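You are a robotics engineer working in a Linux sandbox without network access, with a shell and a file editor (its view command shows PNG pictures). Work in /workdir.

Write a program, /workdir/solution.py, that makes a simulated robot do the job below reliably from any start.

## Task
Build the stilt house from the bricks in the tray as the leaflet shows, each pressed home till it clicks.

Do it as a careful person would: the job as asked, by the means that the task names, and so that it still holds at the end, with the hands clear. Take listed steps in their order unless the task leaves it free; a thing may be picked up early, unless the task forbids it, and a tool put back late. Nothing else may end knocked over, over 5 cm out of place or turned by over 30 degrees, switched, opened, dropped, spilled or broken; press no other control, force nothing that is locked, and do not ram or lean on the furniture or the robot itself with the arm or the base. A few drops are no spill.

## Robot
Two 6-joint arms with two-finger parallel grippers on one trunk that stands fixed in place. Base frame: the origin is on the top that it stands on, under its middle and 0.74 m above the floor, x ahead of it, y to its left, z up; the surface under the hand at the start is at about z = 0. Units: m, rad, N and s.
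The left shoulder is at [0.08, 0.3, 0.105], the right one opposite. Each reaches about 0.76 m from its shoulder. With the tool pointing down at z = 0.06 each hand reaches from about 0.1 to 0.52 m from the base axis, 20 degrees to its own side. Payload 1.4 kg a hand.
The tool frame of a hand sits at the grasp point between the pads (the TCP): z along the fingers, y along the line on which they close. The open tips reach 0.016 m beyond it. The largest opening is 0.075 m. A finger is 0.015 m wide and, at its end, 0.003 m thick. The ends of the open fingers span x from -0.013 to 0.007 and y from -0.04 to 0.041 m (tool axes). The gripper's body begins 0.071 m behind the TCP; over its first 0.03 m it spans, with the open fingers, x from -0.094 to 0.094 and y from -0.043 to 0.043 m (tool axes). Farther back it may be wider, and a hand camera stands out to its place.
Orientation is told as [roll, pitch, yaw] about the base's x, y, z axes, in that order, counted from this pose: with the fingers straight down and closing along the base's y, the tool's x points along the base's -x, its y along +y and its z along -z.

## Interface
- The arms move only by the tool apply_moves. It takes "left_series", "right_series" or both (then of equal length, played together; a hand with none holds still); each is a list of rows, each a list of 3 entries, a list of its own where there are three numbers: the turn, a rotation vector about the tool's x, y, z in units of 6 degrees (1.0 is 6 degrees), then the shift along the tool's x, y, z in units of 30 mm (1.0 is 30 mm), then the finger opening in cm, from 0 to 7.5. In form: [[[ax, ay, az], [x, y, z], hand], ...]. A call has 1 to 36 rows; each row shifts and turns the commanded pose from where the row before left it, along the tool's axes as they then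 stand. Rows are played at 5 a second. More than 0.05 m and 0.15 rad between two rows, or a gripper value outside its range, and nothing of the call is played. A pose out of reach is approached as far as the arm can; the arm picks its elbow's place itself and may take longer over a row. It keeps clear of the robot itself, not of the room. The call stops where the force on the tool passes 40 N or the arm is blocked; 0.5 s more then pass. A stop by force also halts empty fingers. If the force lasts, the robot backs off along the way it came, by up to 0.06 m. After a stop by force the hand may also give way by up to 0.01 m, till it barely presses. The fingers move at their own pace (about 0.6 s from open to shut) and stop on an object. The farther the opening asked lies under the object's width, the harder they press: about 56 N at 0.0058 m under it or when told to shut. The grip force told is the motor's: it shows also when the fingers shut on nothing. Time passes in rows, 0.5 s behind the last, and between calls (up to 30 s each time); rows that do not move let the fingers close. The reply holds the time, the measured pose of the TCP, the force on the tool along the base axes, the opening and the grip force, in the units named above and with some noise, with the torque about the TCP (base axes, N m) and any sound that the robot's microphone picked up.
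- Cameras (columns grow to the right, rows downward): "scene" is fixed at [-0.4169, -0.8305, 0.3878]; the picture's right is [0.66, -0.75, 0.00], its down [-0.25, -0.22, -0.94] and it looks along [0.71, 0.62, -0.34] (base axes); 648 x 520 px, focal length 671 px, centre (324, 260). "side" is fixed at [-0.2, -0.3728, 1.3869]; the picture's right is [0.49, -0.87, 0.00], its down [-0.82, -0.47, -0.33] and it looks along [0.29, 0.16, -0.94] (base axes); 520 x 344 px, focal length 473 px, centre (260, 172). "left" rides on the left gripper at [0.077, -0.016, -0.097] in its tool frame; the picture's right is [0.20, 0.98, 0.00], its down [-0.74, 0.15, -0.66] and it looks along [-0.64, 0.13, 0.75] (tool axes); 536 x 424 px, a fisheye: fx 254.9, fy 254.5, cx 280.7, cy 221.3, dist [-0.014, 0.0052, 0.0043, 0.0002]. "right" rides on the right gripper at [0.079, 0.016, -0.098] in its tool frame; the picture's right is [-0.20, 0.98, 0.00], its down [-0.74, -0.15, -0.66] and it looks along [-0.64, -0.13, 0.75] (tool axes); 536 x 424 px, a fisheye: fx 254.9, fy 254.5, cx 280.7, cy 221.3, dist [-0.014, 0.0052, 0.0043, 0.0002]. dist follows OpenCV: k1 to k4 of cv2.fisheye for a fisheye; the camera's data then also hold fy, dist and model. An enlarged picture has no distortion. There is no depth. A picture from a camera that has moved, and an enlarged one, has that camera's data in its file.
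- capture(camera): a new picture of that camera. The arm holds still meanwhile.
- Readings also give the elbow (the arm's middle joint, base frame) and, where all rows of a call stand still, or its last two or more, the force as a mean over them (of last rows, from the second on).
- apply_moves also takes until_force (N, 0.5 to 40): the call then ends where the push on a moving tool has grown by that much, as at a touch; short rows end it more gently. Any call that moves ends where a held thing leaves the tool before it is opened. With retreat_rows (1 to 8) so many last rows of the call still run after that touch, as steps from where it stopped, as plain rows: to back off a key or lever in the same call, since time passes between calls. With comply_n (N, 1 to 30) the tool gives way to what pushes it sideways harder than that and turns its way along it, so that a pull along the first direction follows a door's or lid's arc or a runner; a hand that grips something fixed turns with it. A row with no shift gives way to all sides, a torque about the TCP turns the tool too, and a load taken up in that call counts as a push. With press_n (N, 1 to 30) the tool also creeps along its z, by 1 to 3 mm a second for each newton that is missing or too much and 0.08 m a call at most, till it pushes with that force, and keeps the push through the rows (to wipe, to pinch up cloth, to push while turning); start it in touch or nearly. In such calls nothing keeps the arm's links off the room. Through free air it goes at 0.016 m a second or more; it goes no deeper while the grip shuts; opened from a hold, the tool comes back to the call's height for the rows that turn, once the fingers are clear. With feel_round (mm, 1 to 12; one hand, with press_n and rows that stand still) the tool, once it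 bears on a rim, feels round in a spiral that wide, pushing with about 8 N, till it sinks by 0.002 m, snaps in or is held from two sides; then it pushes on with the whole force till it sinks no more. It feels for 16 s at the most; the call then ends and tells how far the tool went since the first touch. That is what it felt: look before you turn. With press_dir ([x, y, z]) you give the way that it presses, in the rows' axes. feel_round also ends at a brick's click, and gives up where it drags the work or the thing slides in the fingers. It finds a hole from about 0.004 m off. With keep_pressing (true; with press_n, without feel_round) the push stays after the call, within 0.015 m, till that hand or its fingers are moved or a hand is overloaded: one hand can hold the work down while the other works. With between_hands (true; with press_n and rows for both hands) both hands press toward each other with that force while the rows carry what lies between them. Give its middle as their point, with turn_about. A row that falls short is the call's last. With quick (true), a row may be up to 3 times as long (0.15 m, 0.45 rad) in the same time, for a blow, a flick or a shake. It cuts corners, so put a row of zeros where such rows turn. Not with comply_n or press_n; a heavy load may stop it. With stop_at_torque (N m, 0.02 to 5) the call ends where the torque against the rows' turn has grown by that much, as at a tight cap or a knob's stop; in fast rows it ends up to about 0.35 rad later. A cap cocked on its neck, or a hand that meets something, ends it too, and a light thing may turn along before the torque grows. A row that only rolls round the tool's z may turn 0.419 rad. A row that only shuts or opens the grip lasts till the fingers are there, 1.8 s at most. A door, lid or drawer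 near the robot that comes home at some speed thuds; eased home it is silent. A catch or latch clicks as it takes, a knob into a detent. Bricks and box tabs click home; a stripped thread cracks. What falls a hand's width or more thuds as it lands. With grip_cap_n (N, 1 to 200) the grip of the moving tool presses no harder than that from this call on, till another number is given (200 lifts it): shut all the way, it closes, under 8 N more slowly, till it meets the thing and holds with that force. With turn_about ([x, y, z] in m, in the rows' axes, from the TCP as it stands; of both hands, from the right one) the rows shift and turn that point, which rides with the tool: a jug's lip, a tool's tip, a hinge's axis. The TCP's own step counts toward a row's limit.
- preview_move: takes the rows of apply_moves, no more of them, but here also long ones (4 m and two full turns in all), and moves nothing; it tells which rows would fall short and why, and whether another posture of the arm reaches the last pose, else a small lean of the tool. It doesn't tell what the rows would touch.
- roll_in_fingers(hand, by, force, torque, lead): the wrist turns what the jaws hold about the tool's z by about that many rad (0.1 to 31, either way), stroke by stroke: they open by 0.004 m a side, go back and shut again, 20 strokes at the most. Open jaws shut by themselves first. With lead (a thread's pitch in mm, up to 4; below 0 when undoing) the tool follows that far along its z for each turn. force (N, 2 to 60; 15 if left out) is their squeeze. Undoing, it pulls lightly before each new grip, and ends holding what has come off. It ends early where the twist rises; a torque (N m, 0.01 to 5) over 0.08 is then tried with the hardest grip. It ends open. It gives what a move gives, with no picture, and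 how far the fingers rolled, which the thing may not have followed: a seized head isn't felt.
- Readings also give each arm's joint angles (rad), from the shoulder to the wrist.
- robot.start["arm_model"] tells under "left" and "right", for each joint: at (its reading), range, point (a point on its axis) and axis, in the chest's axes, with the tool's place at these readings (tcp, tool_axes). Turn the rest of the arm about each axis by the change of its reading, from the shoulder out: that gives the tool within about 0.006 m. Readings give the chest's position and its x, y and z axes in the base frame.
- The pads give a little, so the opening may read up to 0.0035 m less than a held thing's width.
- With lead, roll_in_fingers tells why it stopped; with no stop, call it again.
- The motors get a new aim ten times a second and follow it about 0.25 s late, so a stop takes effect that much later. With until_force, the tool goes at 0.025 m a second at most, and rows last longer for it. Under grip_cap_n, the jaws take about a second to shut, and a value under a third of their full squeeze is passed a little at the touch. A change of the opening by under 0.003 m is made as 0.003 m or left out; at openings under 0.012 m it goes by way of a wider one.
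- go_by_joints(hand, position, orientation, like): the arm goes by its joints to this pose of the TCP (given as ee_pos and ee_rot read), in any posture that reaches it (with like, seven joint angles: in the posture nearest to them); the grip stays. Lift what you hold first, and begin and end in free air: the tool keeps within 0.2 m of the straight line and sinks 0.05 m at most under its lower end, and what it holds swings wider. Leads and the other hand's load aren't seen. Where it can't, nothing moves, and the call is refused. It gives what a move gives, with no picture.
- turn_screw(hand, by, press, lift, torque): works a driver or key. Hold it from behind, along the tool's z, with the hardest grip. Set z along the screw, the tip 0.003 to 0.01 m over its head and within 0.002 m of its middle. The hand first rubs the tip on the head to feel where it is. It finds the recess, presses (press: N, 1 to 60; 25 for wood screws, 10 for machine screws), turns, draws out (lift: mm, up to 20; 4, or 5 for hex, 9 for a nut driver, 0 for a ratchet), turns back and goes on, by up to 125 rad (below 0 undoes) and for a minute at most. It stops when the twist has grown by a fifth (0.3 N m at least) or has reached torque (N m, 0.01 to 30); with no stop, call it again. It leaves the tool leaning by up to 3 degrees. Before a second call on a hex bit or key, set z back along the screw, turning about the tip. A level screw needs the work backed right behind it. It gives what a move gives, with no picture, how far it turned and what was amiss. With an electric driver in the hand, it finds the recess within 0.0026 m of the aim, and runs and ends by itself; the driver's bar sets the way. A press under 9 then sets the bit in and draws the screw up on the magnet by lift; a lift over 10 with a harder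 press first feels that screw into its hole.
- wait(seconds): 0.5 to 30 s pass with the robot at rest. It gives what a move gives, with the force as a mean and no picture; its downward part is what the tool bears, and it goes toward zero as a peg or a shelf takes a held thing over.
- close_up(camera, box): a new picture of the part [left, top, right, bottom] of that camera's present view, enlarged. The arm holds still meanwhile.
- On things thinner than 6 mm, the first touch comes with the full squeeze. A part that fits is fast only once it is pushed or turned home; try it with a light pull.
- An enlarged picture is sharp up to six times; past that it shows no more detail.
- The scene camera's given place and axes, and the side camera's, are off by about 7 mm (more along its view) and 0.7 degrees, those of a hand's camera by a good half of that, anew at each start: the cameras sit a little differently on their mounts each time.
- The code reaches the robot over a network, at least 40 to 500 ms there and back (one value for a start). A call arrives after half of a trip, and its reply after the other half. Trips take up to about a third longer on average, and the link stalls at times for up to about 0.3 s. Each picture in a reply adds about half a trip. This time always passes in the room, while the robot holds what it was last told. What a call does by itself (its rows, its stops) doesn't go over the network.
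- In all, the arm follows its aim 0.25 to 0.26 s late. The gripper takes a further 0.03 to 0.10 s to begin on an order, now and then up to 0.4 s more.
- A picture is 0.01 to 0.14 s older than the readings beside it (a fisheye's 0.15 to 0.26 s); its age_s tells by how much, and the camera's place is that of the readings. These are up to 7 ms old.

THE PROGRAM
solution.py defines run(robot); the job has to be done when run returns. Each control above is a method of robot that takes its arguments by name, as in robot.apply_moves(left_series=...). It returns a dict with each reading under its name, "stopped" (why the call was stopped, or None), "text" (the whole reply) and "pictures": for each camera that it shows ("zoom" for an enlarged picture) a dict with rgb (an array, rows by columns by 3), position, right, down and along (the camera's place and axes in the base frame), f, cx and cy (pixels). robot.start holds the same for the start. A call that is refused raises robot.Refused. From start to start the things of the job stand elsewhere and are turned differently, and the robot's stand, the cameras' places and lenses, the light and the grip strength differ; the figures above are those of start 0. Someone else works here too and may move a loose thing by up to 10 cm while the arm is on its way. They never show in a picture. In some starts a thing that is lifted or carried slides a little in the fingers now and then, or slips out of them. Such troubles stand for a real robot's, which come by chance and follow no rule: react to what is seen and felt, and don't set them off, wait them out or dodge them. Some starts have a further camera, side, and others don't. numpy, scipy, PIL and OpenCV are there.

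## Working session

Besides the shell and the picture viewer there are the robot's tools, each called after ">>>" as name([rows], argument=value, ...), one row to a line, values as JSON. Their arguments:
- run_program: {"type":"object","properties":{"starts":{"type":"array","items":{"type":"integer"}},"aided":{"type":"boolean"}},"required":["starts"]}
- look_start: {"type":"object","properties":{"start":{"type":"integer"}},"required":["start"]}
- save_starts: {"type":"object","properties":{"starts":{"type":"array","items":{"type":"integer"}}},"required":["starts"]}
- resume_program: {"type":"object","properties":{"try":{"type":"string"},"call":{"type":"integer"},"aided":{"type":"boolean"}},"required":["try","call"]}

Start 0 reads:
clock: 0.0
left_ee_pos: [0.397, 0.2946, 0.1146]
left_ee_rot: [-0.012, 0.012, 0.007]
left_ft_force: [-0.1, -0.3, -0.1]
left_torque: [-0.01, -0.02, 0.02]
left_width: 0.0751
left_grasp_force: 0.0
left_joint angles: [0.009, 0.438, 0.0, 1.332, 1.384, 1.559, 0.016]
left_elbow: [0.1921, 0.299, 0.3441]
right_ee_pos: [0.3981, -0.2945, 0.1217]
right_ee_rot: [0.011, 0.019, -0.004]
right_ft_force: [-0.6, 0.1, 0.1]
right_torque: [-0.04, 0.02, 0.01]
right_width: 0.0751
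right_grasp_force: 0.0
right_joint angles: [0.009, 0.452, 0.0, 1.285, 1.424, 1.56, 0.014]
right_elbow: [0.1951, -0.2991, 0.3429]
chest position: [-0.0, -0.0001, 0.1049]
chest axes: [[1.0, 0.0, 0.0], [0.0, 1.0, 0.0], [0.0, 0.0, 1.0]]
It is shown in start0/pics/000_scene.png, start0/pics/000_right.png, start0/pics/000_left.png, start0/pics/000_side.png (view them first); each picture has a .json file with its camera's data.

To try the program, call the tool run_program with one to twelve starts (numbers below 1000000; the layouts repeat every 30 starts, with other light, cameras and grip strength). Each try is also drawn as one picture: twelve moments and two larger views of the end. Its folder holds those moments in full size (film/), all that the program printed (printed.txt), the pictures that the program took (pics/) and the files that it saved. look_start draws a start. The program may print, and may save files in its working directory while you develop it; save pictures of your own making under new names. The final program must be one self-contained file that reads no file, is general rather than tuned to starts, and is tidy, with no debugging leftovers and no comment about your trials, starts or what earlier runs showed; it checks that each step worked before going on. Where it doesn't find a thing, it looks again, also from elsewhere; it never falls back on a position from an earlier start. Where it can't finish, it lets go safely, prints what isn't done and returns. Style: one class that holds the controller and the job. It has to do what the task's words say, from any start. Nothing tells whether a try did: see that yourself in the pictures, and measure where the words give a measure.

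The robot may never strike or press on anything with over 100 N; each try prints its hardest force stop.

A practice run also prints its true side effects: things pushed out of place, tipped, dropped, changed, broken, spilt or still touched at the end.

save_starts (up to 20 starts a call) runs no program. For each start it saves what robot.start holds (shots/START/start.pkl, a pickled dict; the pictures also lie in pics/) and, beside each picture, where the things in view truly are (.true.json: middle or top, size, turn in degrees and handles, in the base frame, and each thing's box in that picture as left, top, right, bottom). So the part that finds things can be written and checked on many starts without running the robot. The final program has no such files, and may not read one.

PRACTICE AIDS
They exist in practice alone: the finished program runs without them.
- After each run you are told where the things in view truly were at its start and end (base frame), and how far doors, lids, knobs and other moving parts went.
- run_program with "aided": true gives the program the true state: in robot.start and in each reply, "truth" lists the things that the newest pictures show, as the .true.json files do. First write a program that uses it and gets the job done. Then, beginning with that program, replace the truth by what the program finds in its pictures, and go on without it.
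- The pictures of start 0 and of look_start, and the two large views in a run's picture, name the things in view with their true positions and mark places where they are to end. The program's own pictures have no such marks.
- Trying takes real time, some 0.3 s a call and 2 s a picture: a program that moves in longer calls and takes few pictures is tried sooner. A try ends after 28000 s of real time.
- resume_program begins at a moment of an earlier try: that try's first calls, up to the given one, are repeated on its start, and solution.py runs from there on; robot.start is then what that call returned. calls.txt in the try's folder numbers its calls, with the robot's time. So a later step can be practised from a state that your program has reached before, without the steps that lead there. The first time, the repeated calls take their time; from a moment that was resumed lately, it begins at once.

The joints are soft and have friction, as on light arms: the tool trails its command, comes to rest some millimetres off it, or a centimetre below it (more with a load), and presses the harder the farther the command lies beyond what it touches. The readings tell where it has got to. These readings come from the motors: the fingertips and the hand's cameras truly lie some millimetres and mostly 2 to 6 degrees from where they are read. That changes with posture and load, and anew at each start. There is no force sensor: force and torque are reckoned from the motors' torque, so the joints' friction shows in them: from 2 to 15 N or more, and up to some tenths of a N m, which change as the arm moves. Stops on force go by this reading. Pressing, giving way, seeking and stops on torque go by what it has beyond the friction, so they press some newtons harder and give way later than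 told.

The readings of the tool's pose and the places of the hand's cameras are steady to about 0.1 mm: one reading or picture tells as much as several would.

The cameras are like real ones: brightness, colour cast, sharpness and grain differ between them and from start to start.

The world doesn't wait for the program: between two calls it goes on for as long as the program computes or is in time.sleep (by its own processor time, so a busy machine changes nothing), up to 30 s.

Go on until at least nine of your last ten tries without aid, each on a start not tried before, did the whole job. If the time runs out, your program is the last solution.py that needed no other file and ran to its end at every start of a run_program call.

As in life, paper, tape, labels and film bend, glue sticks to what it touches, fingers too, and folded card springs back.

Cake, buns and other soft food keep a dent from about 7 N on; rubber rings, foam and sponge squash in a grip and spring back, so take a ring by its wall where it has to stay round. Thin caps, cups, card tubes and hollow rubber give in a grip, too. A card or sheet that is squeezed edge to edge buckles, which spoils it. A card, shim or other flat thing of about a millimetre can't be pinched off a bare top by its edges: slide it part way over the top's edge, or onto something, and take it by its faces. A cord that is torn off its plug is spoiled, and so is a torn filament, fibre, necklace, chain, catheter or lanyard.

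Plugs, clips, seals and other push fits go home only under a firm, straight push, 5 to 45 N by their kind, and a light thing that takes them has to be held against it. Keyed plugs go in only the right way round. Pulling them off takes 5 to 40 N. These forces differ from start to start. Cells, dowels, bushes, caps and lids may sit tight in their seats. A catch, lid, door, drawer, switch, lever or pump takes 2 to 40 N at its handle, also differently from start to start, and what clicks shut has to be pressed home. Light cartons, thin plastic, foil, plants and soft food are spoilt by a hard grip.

```bash
cd /workdir; ls -laR . | head -60; for f in start0/pics/*.json; do echo $f; cat $f; echo; done; nproc; free -g; python3 -V
```

```text
.:
total 16
drwxr-xr-x  4 agent agent 4096 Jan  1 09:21 .
drwxr-xr-x 22 root  root  4096 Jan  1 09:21 ..
drwxr-xr-x  2 agent agent 4096 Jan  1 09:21 pics
drwxr-xr-x  3 agent agent 4096 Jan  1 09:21 start0

./pics:
total 8
drwxr-xr-x 2 agent agent 4096 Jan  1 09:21 .
drwxr-xr-x 4 agent agent 4096 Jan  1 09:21 ..

./start0:
total 12
drwxr-xr-x 3 agent agent 4096 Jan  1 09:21 .
drwxr-xr-x 4 agent agent 4096 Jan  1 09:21 ..
drwxr-xr-x 2 agent agent 4096 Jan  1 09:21 pics

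./start0/pics:
total 1452
drwxr-xr-x 2 agent agent   4096 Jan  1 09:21 .
drwxr-xr-x 3 agent agent   4096 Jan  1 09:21 ..
-rw-r--r-- 1 agent agent    273 Jan  1  1970 000_left.json
-rw-r--r-- 1 agent agent 313414 Jan  1  1970 000_left.png
-rw-r--r-- 1 agent agent    275 Jan  1  1970 000_right.json
-rw-r--r-- 1 agent agent 332463 Jan  1  1970 000_right.png
-rw-r--r-- 1 agent agent    200 Jan  1  1970 000_scene.json
-rw-r--r-- 1 agent agent 490397 Jan  1  1970 000_scene.png
-rw-r--r-- 1 agent agent    197 Jan  1  1970 000_side.json
-rw-r--r-- 1 agent agent 318876 Jan  1  1970 000_side.png
start0/pics/000_left.json
{"position": [0.3207, 0.2788, 0.2124], "right": [-0.2103, 0.9776, -0.0092], "down": [0.7456, 0.1664, 0.6453], "along": [0.6323, 0.1288, -0.764], "f": 254.9, "cx": 280.7, "cy": 221.3, "fy": 254.5, "dist": [-0.014, 0.0052, 0.0043, 0.0002], "model": "fisheye", "age_s": 0.206}
start0/pics/000_right.json
{"position": [0.3217, -0.2787, 0.2222], "right": [0.2072, 0.9783, 0.0058], "down": [0.7507, -0.1628, 0.6402], "along": [0.6273, -0.1282, -0.7682], "f": 254.9, "cx": 280.7, "cy": 221.3, "fy": 254.5, "dist": [-0.014, 0.0052, 0.0043, 0.0002], "model": "fisheye", "age_s": 0.207}
start0/pics/000_scene.json
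{"position": [-0.4169, -0.8305, 0.3878], "right": [0.6596, -0.7516, 0.0], "down": [-0.2536, -0.2226, -0.9414], "along": [0.7075, 0.6209, -0.3374], "f": 671.1, "cx": 324.0, "cy": 260.0, "age_s": 0.024}
start0/pics/000_side.json
{"position": [-0.2, -0.3728, 1.3869], "right": [0.4933, -0.8699, 0.0], "down": [-0.8207, -0.4654, -0.3316], "along": [0.2885, 0.1636, -0.9434], "f": 472.6, "cx": 260.0, "cy": 172.0, "age_s": 0.023}
2
               total        used        free      shared  buff/cache   available
Mem:               3           0           3           0           0           3
Swap:              0           0           0
Python 3.13.15
```

View /workdir/start0/pics/000_scene.png

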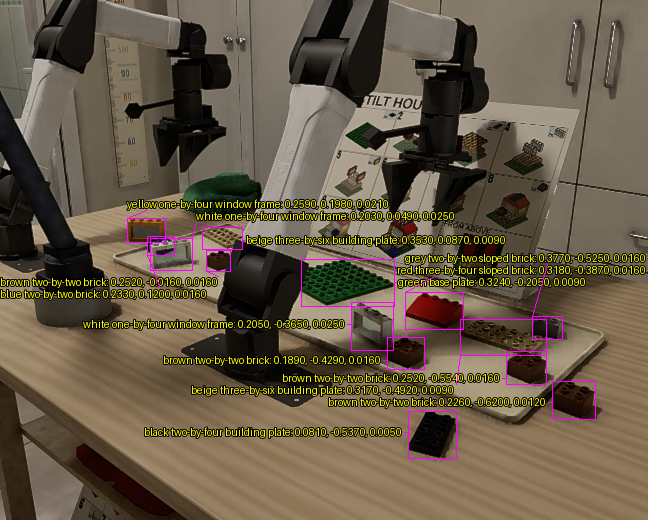

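View /workdir/start0/pics/000_right.png

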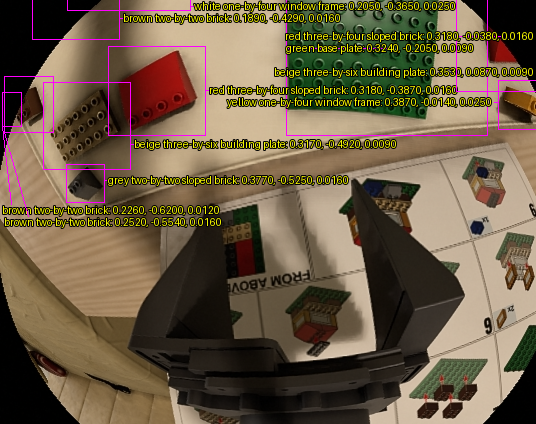

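View /workdir/start0/pics/000_left.png

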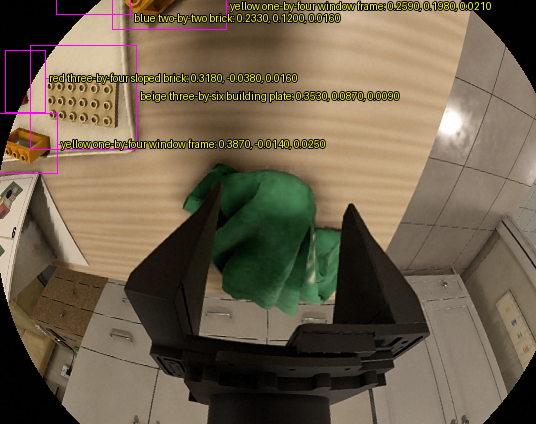

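View /workdir/start0/pics/000_side.png

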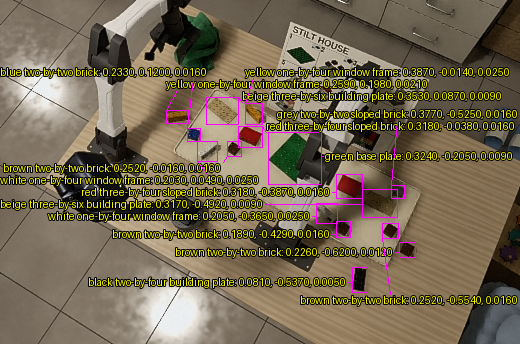

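>>> save_starts(starts=[0,1,2,3,4,5,6,7,8,9,10,11,12,13,14,15,16,17,18,19])

```text
shots/0: start.pkl, pics/000_scene.true.json, pics/000_right.true.json, pics/000_left.true.json, pics/000_side.true.json
shots/1: start.pkl, pics/000_scene.true.json, pics/000_right.true.json, pics/000_left.true.json, pics/000_side.true.json
shots/2: start.pkl, pics/000_scene.true.json, pics/000_right.true.json, pics/000_left.true.json, pics/000_side.true.json
shots/3: start.pkl, pics/000_scene.true.json, pics/000_right.true.json, pics/000_left.true.json, pics/000_side.true.json
shots/4: start.pkl, pics/000_scene.true.json, pics/000_right.true.json, pics/000_left.true.json, pics/000_side.true.json
shots/5: start.pkl, pics/000_scene.true.json, pics/000_right.true.json, pics/000_left.true.json, pics/000_side.true.json
shots/6: start.pkl, pics/000_scene.true.json, pics/000_right.true.json, pics/000_left.true.json, pics/000_side.true.json
shots/7: start.pkl, pics/000_scene.true.json, pics/000_right.true.json, pics/000_left.true.json, pics/000_side.true.json
shots/8: start.pkl, pics/000_scene.true.json, pics/000_right.true.json, pics/000_left.true.json, pics/000_side.true.json
shots/9: start.pkl, pics/000_scene.true.json, pics/000_right.true.json, pics/000_left.true.json, pics/000_side.true.json
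shots/10: start.pkl, pics/000_scene.true.json, pics/000_right.true.json, pics/000_left.true.json, pics/000_side.true.json
shots/11: start.pkl, pics/000_scene.true.json, pics/000_right.true.json, pics/000_left.true.json, pics/000_side.true.json
shots/12: start.pkl, pics/000_scene.true.json, pics/000_right.true.json, pics/000_left.true.json, pics/000_side.true.json
shots/13: start.pkl, pics/000_scene.true.json, pics/000_right.true.json, pics/000_left.true.json, pics/000_side.true.json
shots/14: start.pkl, pics/000_scene.true.json, pics/000_right.true.json, pics/000_left.true.json, pics/000_side.true.json
shots/15: start.pkl, pics/000_scene.true.json, pics/000_right.true.json, pics/000_left.true.json, pics/000_side.true.json
shots/16: start.pkl, pics/000_scene.true.json, pics/000_right.true.json, pics/000_left.true.json, pics/000_side.true.json
shots/17: start.pkl, pics/000_scene.true.json, pics/000_right.true.json, pics/000_left.true.json, pics/000_side.true.json
shots/18: start.pkl, pics/000_scene.true.json, pics/000_right.true.json, pics/000_left.true.json, pics/000_side.true.json
shots/19: start.pkl, pics/000_scene.true.json, pics/000_right.true.json, pics/000_left.true.json, pics/000_side.true.json
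```

>>> look_start(start=1)

```text
clock: 0.0
left_ee_pos: [0.3975, 0.2947, 0.1249]
left_ee_rot: [-0.009, 0.012, 0.004]
left_ft_force: [-0.2, 0.4, -0.2]
left_torque: [0.02, 0.01, 0.0]
left_width: 0.075
left_grasp_force: 0.1
left_joint angles: [0.009, 0.442, 0.0, 1.286, 1.426, 1.562, 0.012]
left_elbow: [0.1932, 0.299, 0.3439]
right_ee_pos: [0.2314, -0.5004, 0.1219]
right_ee_rot: [0.0, 0.014, -0.014]
right_ft_force: [0.2, 0.1, -0.4]
right_torque: [0.01, 0.02, -0.01]
right_width: 0.075
right_grasp_force: 0.1
right_joint angles: [-0.745, 0.094, 0.0, 1.742, 1.316, 1.581, -0.731]
right_elbow: [0.093, -0.3299, 0.3682]
chest position: [0.0, -0.0, 0.1049]
chest axes: [[1.0, 0.0, 0.0], [0.0, 1.0, 0.0], [0.0, 0.0, 1.0]]
pictures: runs/002_start1/pics/000_scene.png, runs/002_start1/pics/000_right.png, runs/002_start1/pics/000_left.png, runs/002_start1/pics/000_side.png
```

>>> save_starts(starts=[20,21,22,23,24,25,26,27,28,29])

```text
shots/20: start.pkl, pics/000_scene.true.json, pics/000_right.true.json, pics/000_left.true.json, pics/000_side.true.json
shots/21: start.pkl, pics/000_scene.true.json, pics/000_right.true.json, pics/000_left.true.json, pics/000_side.true.json
shots/22: start.pkl, pics/000_scene.true.json, pics/000_right.true.json, pics/000_left.true.json, pics/000_side.true.json
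shots/23: start.pkl, pics/000_scene.true.json, pics/000_right.true.json, pics/000_left.true.json, pics/000_side.true.json
shots/24: start.pkl, pics/000_scene.true.json, pics/000_right.true.json, pics/000_left.true.json, pics/000_side.true.json
shots/25: start.pkl, pics/000_scene.true.json, pics/000_right.true.json, pics/000_left.true.json, pics/000_side.true.json
shots/26: start.pkl, pics/000_scene.true.json, pics/000_right.true.json, pics/000_left.true.json, pics/000_side.true.json
shots/27: start.pkl, pics/000_scene.true.json, pics/000_right.true.json, pics/000_left.true.json, pics/000_side.true.json
shots/28: start.pkl, pics/000_scene.true.json, pics/000_right.true.json, pics/000_left.true.json, pics/000_side.true.json
shots/29: start.pkl, pics/000_scene.true.json, pics/000_right.true.json, pics/000_left.true.json, pics/000_side.true.json
```

```bash
cd /workdir; ls shots/0 shots/0/pics; cat shots/0/pics/000_side.true.json; echo; python3 -c "
import pickle
d=pickle.load(open('shots/0/start.pkl','rb'))
for k,v in d.items():
    if k=='pictures':
        for c,p in v.items(): print(c,{a:(b.shape if a=='rgb' else b) for a,b in p.items()})
    else: print(k,v)
"; pip list 2>/dev/null; which gcc g++ cc
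```

```text
shots/0:
pics
start.pkl

shots/0/pics:
000_left.json
000_left.png
000_left.true.json
000_right.json
000_right.png
000_right.true.json
000_scene.json
000_scene.png
000_scene.true.json
000_side.json
000_side.png
000_side.true.json
{"time_s": 0.0, "things": [{"name": "green base plate", "centre": [0.324, -0.205, 0.009], "size": [0.128, 0.128, 0.011], "yaw": 77.0, "tilt": 0, "foot_top_z": [0.004, 0.015], "box": [268, 132, 321, 184]}, {"name": "brown two-by-two brick", "centre": [0.226, -0.62, 0.012], "size": [0.032, 0.032, 0.023], "yaw": 90.0, "tilt": 0, "foot_top_z": [0.0, 0.023], "box": [399, 242, 415, 257]}, {"name": "brown two-by-two brick", "centre": [0.189, -0.429, 0.016], "size": [0.032, 0.032, 0.023], "yaw": -92.0, "tilt": 0, "foot_top_z": [0.004, 0.027], "box": [336, 221, 350, 237]}, {"name": "brown two-by-two brick", "centre": [0.252, -0.016, 0.016], "size": [0.032, 0.032, 0.023], "yaw": 84.0, "tilt": 0, "foot_top_z": [0.004, 0.027], "box": [227, 141, 241, 156]}, {"name": "brown two-by-two brick", "centre": [0.252, -0.554, 0.016], "size": [0.032, 0.032, 0.023], "yaw": -5.0, "tilt": 0, "foot_top_z": [0.004, 0.027], "box": [382, 223, 398, 238]}, {"name": "beige three-by-six building plate", "centre": [0.317, -0.492, 0.009], "size": [0.096, 0.048, 0.011], "yaw": 92.0, "tilt": 0, "foot_top_z": [0.004, 0.015], "box": [362, 189, 397, 217]}, {"name": "beige three-by-six building plate", "centre": [0.353, 0.087, 0.009], "size": [0.096, 0.048, 0.011], "yaw": 78.0, "tilt": 0, "foot_top_z": [0.004, 0.015], "box": [206, 97, 238, 124]}, {"name": "white one-by-four window frame", "centre": [0.203, 0.049, 0.025], "size": [0.064, 0.016, 0.043], "yaw": 159.0, "tilt": 0, "foot_top_z": [0.004, 0.047], "box": [197, 141, 217, 161]}, {"name": "white one-by-four window frame",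 "centre": [0.205, -0.365, 0.025], "size": [0.064, 0.016, 0.043], "yaw": -104.0, "tilt": 0, "foot_top_z": [0.004, 0.047], "box": [316, 203, 337, 223]}, {"name": "yellow one-by-four window frame", "centre": [0.259, 0.198, 0.021], "size": [0.064, 0.016, 0.043], "yaw": -50.0, "tilt": 0, "foot_top_z": [0.0, 0.043], "box": [166, 110, 188, 123]}, {"name": "yellow one-by-four window frame", "centre": [0.387, -0.014, 0.025], "size": [0.064, 0.016, 0.043], "yaw": 72.0, "tilt": 0, "foot_top_z": [0.004, 0.047], "box": [245, 103, 262, 124]}, {"name": "red three-by-four sloped brick", "centre": [0.318, -0.387, 0.016], "size": [0.048, 0.064, 0.023], "yaw": -177.0, "tilt": 0, "foot_top_z": [0.004, 0.027], "box": [336, 174, 362, 198]}, {"name": "red three-by-four sloped brick", "centre": [0.318, -0.038, 0.016], "size": [0.048, 0.064, 0.023], "yaw": 3.0, "tilt": 0, "foot_top_z": [0.004, 0.027], "box": [238, 126, 262, 147]}, {"name": "black two-by-four building plate", "centre": [0.081, -0.537, 0.005], "size": [0.064, 0.032, 0.011], "yaw": -162.0, "tilt": 0, "foot_top_z": [0.0, 0.011], "box": [352, 267, 367, 292]}, {"name": "grey two-by-two sloped brick", "centre": [0.377, -0.525, 0.016], "size": [0.032, 0.032, 0.023], "yaw": 14.0, "tilt": 0, "foot_top_z": [0.004, 0.027], "box": [391, 185, 404, 198]}, {"name": "blue two-by-two brick", "centre": [0.233, 0.12, 0.016], "size": [0.032, 0.032, 0.023], "yaw": 104.0, "tilt": 0, "foot_top_z": [0.004, 0.027], "box": [187, 128, 200, 141]}]}
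stopped None
text clock: 0.0
left_ee_pos: [0.397, 0.2946, 0.1146]
left_ee_rot: [-0.012, 0.012, 0.007]
left_ft_force: [-0.1, -0.3, -0.1]
left_torque: [-0.01, -0.02, 0.02]
left_width: 0.0751
left_grasp_force: 0.0
left_joint angles: [0.009, 0.438, 0.0, 1.332, 1.384, 1.559, 0.016]
left_elbow: [0.1921, 0.299, 0.3441]
right_ee_pos: [0.3981, -0.2945, 0.1217]
right_ee_rot: [0.011, 0.019, -0.004]
right_ft_force: [-0.6, 0.1, 0.1]
right_torque: [-0.04, 0.02, 0.01]
right_width: 0.0751
right_grasp_force: 0.0
right_joint angles: [0.009, 0.452, 0.0, 1.285, 1.424, 1.56, 0.014]
right_elbow: [0.1951, -0.2991, 0.3429]
chest position: [-0.0, -0.0001, 0.1049]
chest axes: [[1.0, 0.0, 0.0], [0.0, 1.0, 0.0], [0.0, 0.0, 1.0]]
clock 0.0
left_ee_pos [0.397, 0.2946, 0.1146]
left_ee_rot [-0.012, 0.012, 0.007]
left_ft_force [-0.1, -0.3, -0.1]
left_torque [-0.01, -0.02, 0.02]
left_width 0.0751
left_grasp_force 0.0
left_joint angles [0.009, 0.438, 0.0, 1.332, 1.384, 1.559, 0.016]
left_elbow [0.1921, 0.299, 0.3441]
right_ee_pos [0.3981, -0.2945, 0.1217]
right_ee_rot [0.011, 0.019, -0.004]
right_ft_force [-0.6, 0.1, 0.1]
right_torque [-0.04, 0.02, 0.01]
right_width 0.0751
right_grasp_force 0.0
right_joint angles [0.009, 0.452, 0.0, 1.285, 1.424, 1.56, 0.014]
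right_elbow [0.1951, -0.2991, 0.3429]
chest position [-0.0, -0.0001, 0.1049]
chest axes [[1.0, 0.0, 0.0], [0.0, 1.0, 0.0], [0.0, 0.0, 1.0]]
scene {'position': array([-0.4169, -0.8305,  0.3878]), 'right': array([ 0.6596, -0.7516,  0.    ]), 'down': array([-0.2536, -0.2226, -0.9414]), 'along': array([ 0.7075,  0.6209, -0.3374]), 'f': 671.1, 'cx': 324.0, 'cy': 260.0, 'age_s': 0.024, 'rgb': (520, 648, 3)}
right {'position': array([ 0.3217, -0.2787,  0.2222]), 'right': array([0.2072, 0.9783, 0.0058]), 'down': array([ 0.7507, -0.1628,  0.6402]), 'along': array([ 0.6273, -0.1282, -0.7682]), 'f': 254.9, 'cx': 280.7, 'cy': 221.3, 'fy': 254.5, 'dist': array([-0.014 ,  0.0052,  0.0043,  0.0002]), 'model': 'fisheye', 'age_s': 0.207, 'rgb': (424, 536, 3)}
left {'position': array([0.3207, 0.2788, 0.2124]), 'right': array([-0.2103,  0.9776, -0.0092]), 'down': array([0.7456, 0.1664, 0.6453]), 'along': array([ 0.6323,  0.1288, -0.764 ]), 'f': 254.9, 'cx': 280.7, 'cy': 221.3, 'fy': 254.5, 'dist': array([-0.014 ,  0.0052,  0.0043,  0.0002]), 'model': 'fisheye', 'age_s': 0.206, 'rgb': (424, 536, 3)}
side {'position': array([-0.2   , -0.3728,  1.3869]), 'right': array([ 0.4933, -0.8699,  0.    ]), 'down': array([-0.8207, -0.4654, -0.3316]), 'along': array([ 0.2885,  0.1636, -0.9434]), 'f': 472.6, 'cx': 260.0, 'cy': 172.0, 'age_s': 0.023, 'rgb': (344, 520, 3)}
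arm_model {'left': {'at': [0.00803, 0.43808, 0.0, 1.33238, 1.38335, 1.5591, 0.01571], 'range': [[-2.58309, 3.01942], [-1.53589, 2.05949], [0.0, 0.0], [0.03491, 3.05433], [-1.53589, 1.53589], [0.03491, 3.10669], [-2.05949, 2.05949]], 'point': [[0.06, 0.3, -0.0409], [0.08, 0.2998, 0.0], [0.08, 0.2998, 0.0], [0.192, 0.2989, 0.2391], [0.444, 0.2969, 0.2493], [0.4826, 0.2966, 0.1748], [0.4427, 0.2965, 0.14]], 'axis': [[0.0, 0.0, -1.0], [0.0081, 1.0, 0.0], [0.0, 0.0, 0.0], [0.0081, 1.0, 0.0], [0.0081, 1.0, 0.0], [0.9999, -0.0081, -0.0123], [0.0124, 0.0115, 0.9999]], 'slides': [False, False, False, False, False, False, False], 'tcp': [0.397, 0.2946, 0.0096], 'tool_axes': [[-0.9999, -0.0076, 0.0125], [-0.0078, 0.9999, -0.0114], [-0.0124, -0.0115, -0.9999]]}, 'right': {'at': [0.00908, 0.45169, 0.0, 1.28526, 1.42401, 1.55998, 0.01309], 'range': [[-2.58309, 3.01942], [-1.53589, 2.05949], [0.0, 0.0], [0.03491, 3.05433], [-1.53589, 1.53589], [0.03491, 3.10669], [-2.05949, 2.05949]], 'point': [[0.06, -0.3, -0.0409], [0.08, -0.2998, 0.0], [0.08, -0.2998, 0.0], [0.1952, -0.2987, 0.2376], [0.4468, -0.2964, 0.2562], [0.4848, -0.2961, 0.1814], [0.4447, -0.2961, 0.1469]], 'axis': [[0.0, 0.0, 1.0], [-0.0092, 1.0, 0.0], [0.0, 0.0, 0.0], [-0.0092, 1.0, 0.0], [-0.0092, 1.0, 0.0], [-0.9998, -0.0092, 0.0194], [-0.0195, 0.0107, -0.9998]], 'slides': [False, False, False, False, False, False, False], 'tcp': [0.3981, -0.2945, 0.0168], 'tool_axes': [[-0.9998, 0.004, 0.0195], [0.0042, 0.9999, 0.0106], [-0.0195, 0.0107, -0.9998]]}}which: no gcc in (/usr/local/sbin:/usr/local/bin:/usr/sbin:/usr/bin:/sbin:/bin)
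which: no g++ in (/usr/local/sbin:/usr/local/bin:/usr/sbin:/usr/bin:/sbin:/bin)
which: no cc in (/usr/local/sbin:/usr/local/bin:/usr/sbin:/usr/bin:/sbin:/bin)
```

```bash
cd /workdir; python3 -c "
import cv2,numpy,scipy,PIL; print(cv2.__version__,numpy.__version__,scipy.__version__,PIL.__version__)
import pkgutil; print([m.name for m in pkgutil.iter_modules() if 'site-packages' in str(m.module_finder)])
"
mkdir -p v; cat > tools_sheet.py <<'E'
import cv2,numpy as np,sys,os
def sheet(ims,cols,w=None,labels=None):
    h0,w0=ims[0].shape[:2]
    if w is None: w=w0
    h=int(h0*w/w0)
    out=[]
    for i,im in enumerate(ims):
        im=cv2.resize(im,(w,h),interpolation=cv2.INTER_AREA if w<w0 else cv2.INTER_CUBIC)
        if labels: cv2.putText(im,str(labels[i]),(4,16),0,0.55,(0,255,255),2)
        out.append(im)
    while len(out)%cols: out.append(np.zeros_like(out[0]))
    return np.vstack([np.hstack(out[i:i+cols]) for i in range(0,len(out),cols)])
E
python3 -c "
from tools_sheet import *
for k,rng in enumerate([range(0,9),range(9,18),range(18,30)]):
    cv2.imwrite(f'v/scene{k}.png',sheet([cv2.imread(f'shots/{s}/pics/000_scene.png') for s in rng],3,600,list(rng)))
print([s for s in range(30) if os.path.exists(f'shots/{s}/pics/000_side.png')])
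"
```

```text
4.12.0 2.3.5 1.16.1 12.3.0
['OpenGL', 'PIL', 'absl', 'etils', 'fsspec', 'glfw', 'importlib_resources', 'mujoco', 'numpy', 'scipy', 'typing_extensions', 'zipp']
[0, 1, 2, 3, 4, 5, 6, 7, 8, 9, 10, 11, 12, 13, 14, 15, 16, 17, 18, 19, 20, 21, 22, 23, 24, 25, 26, 27, 28, 29]
```

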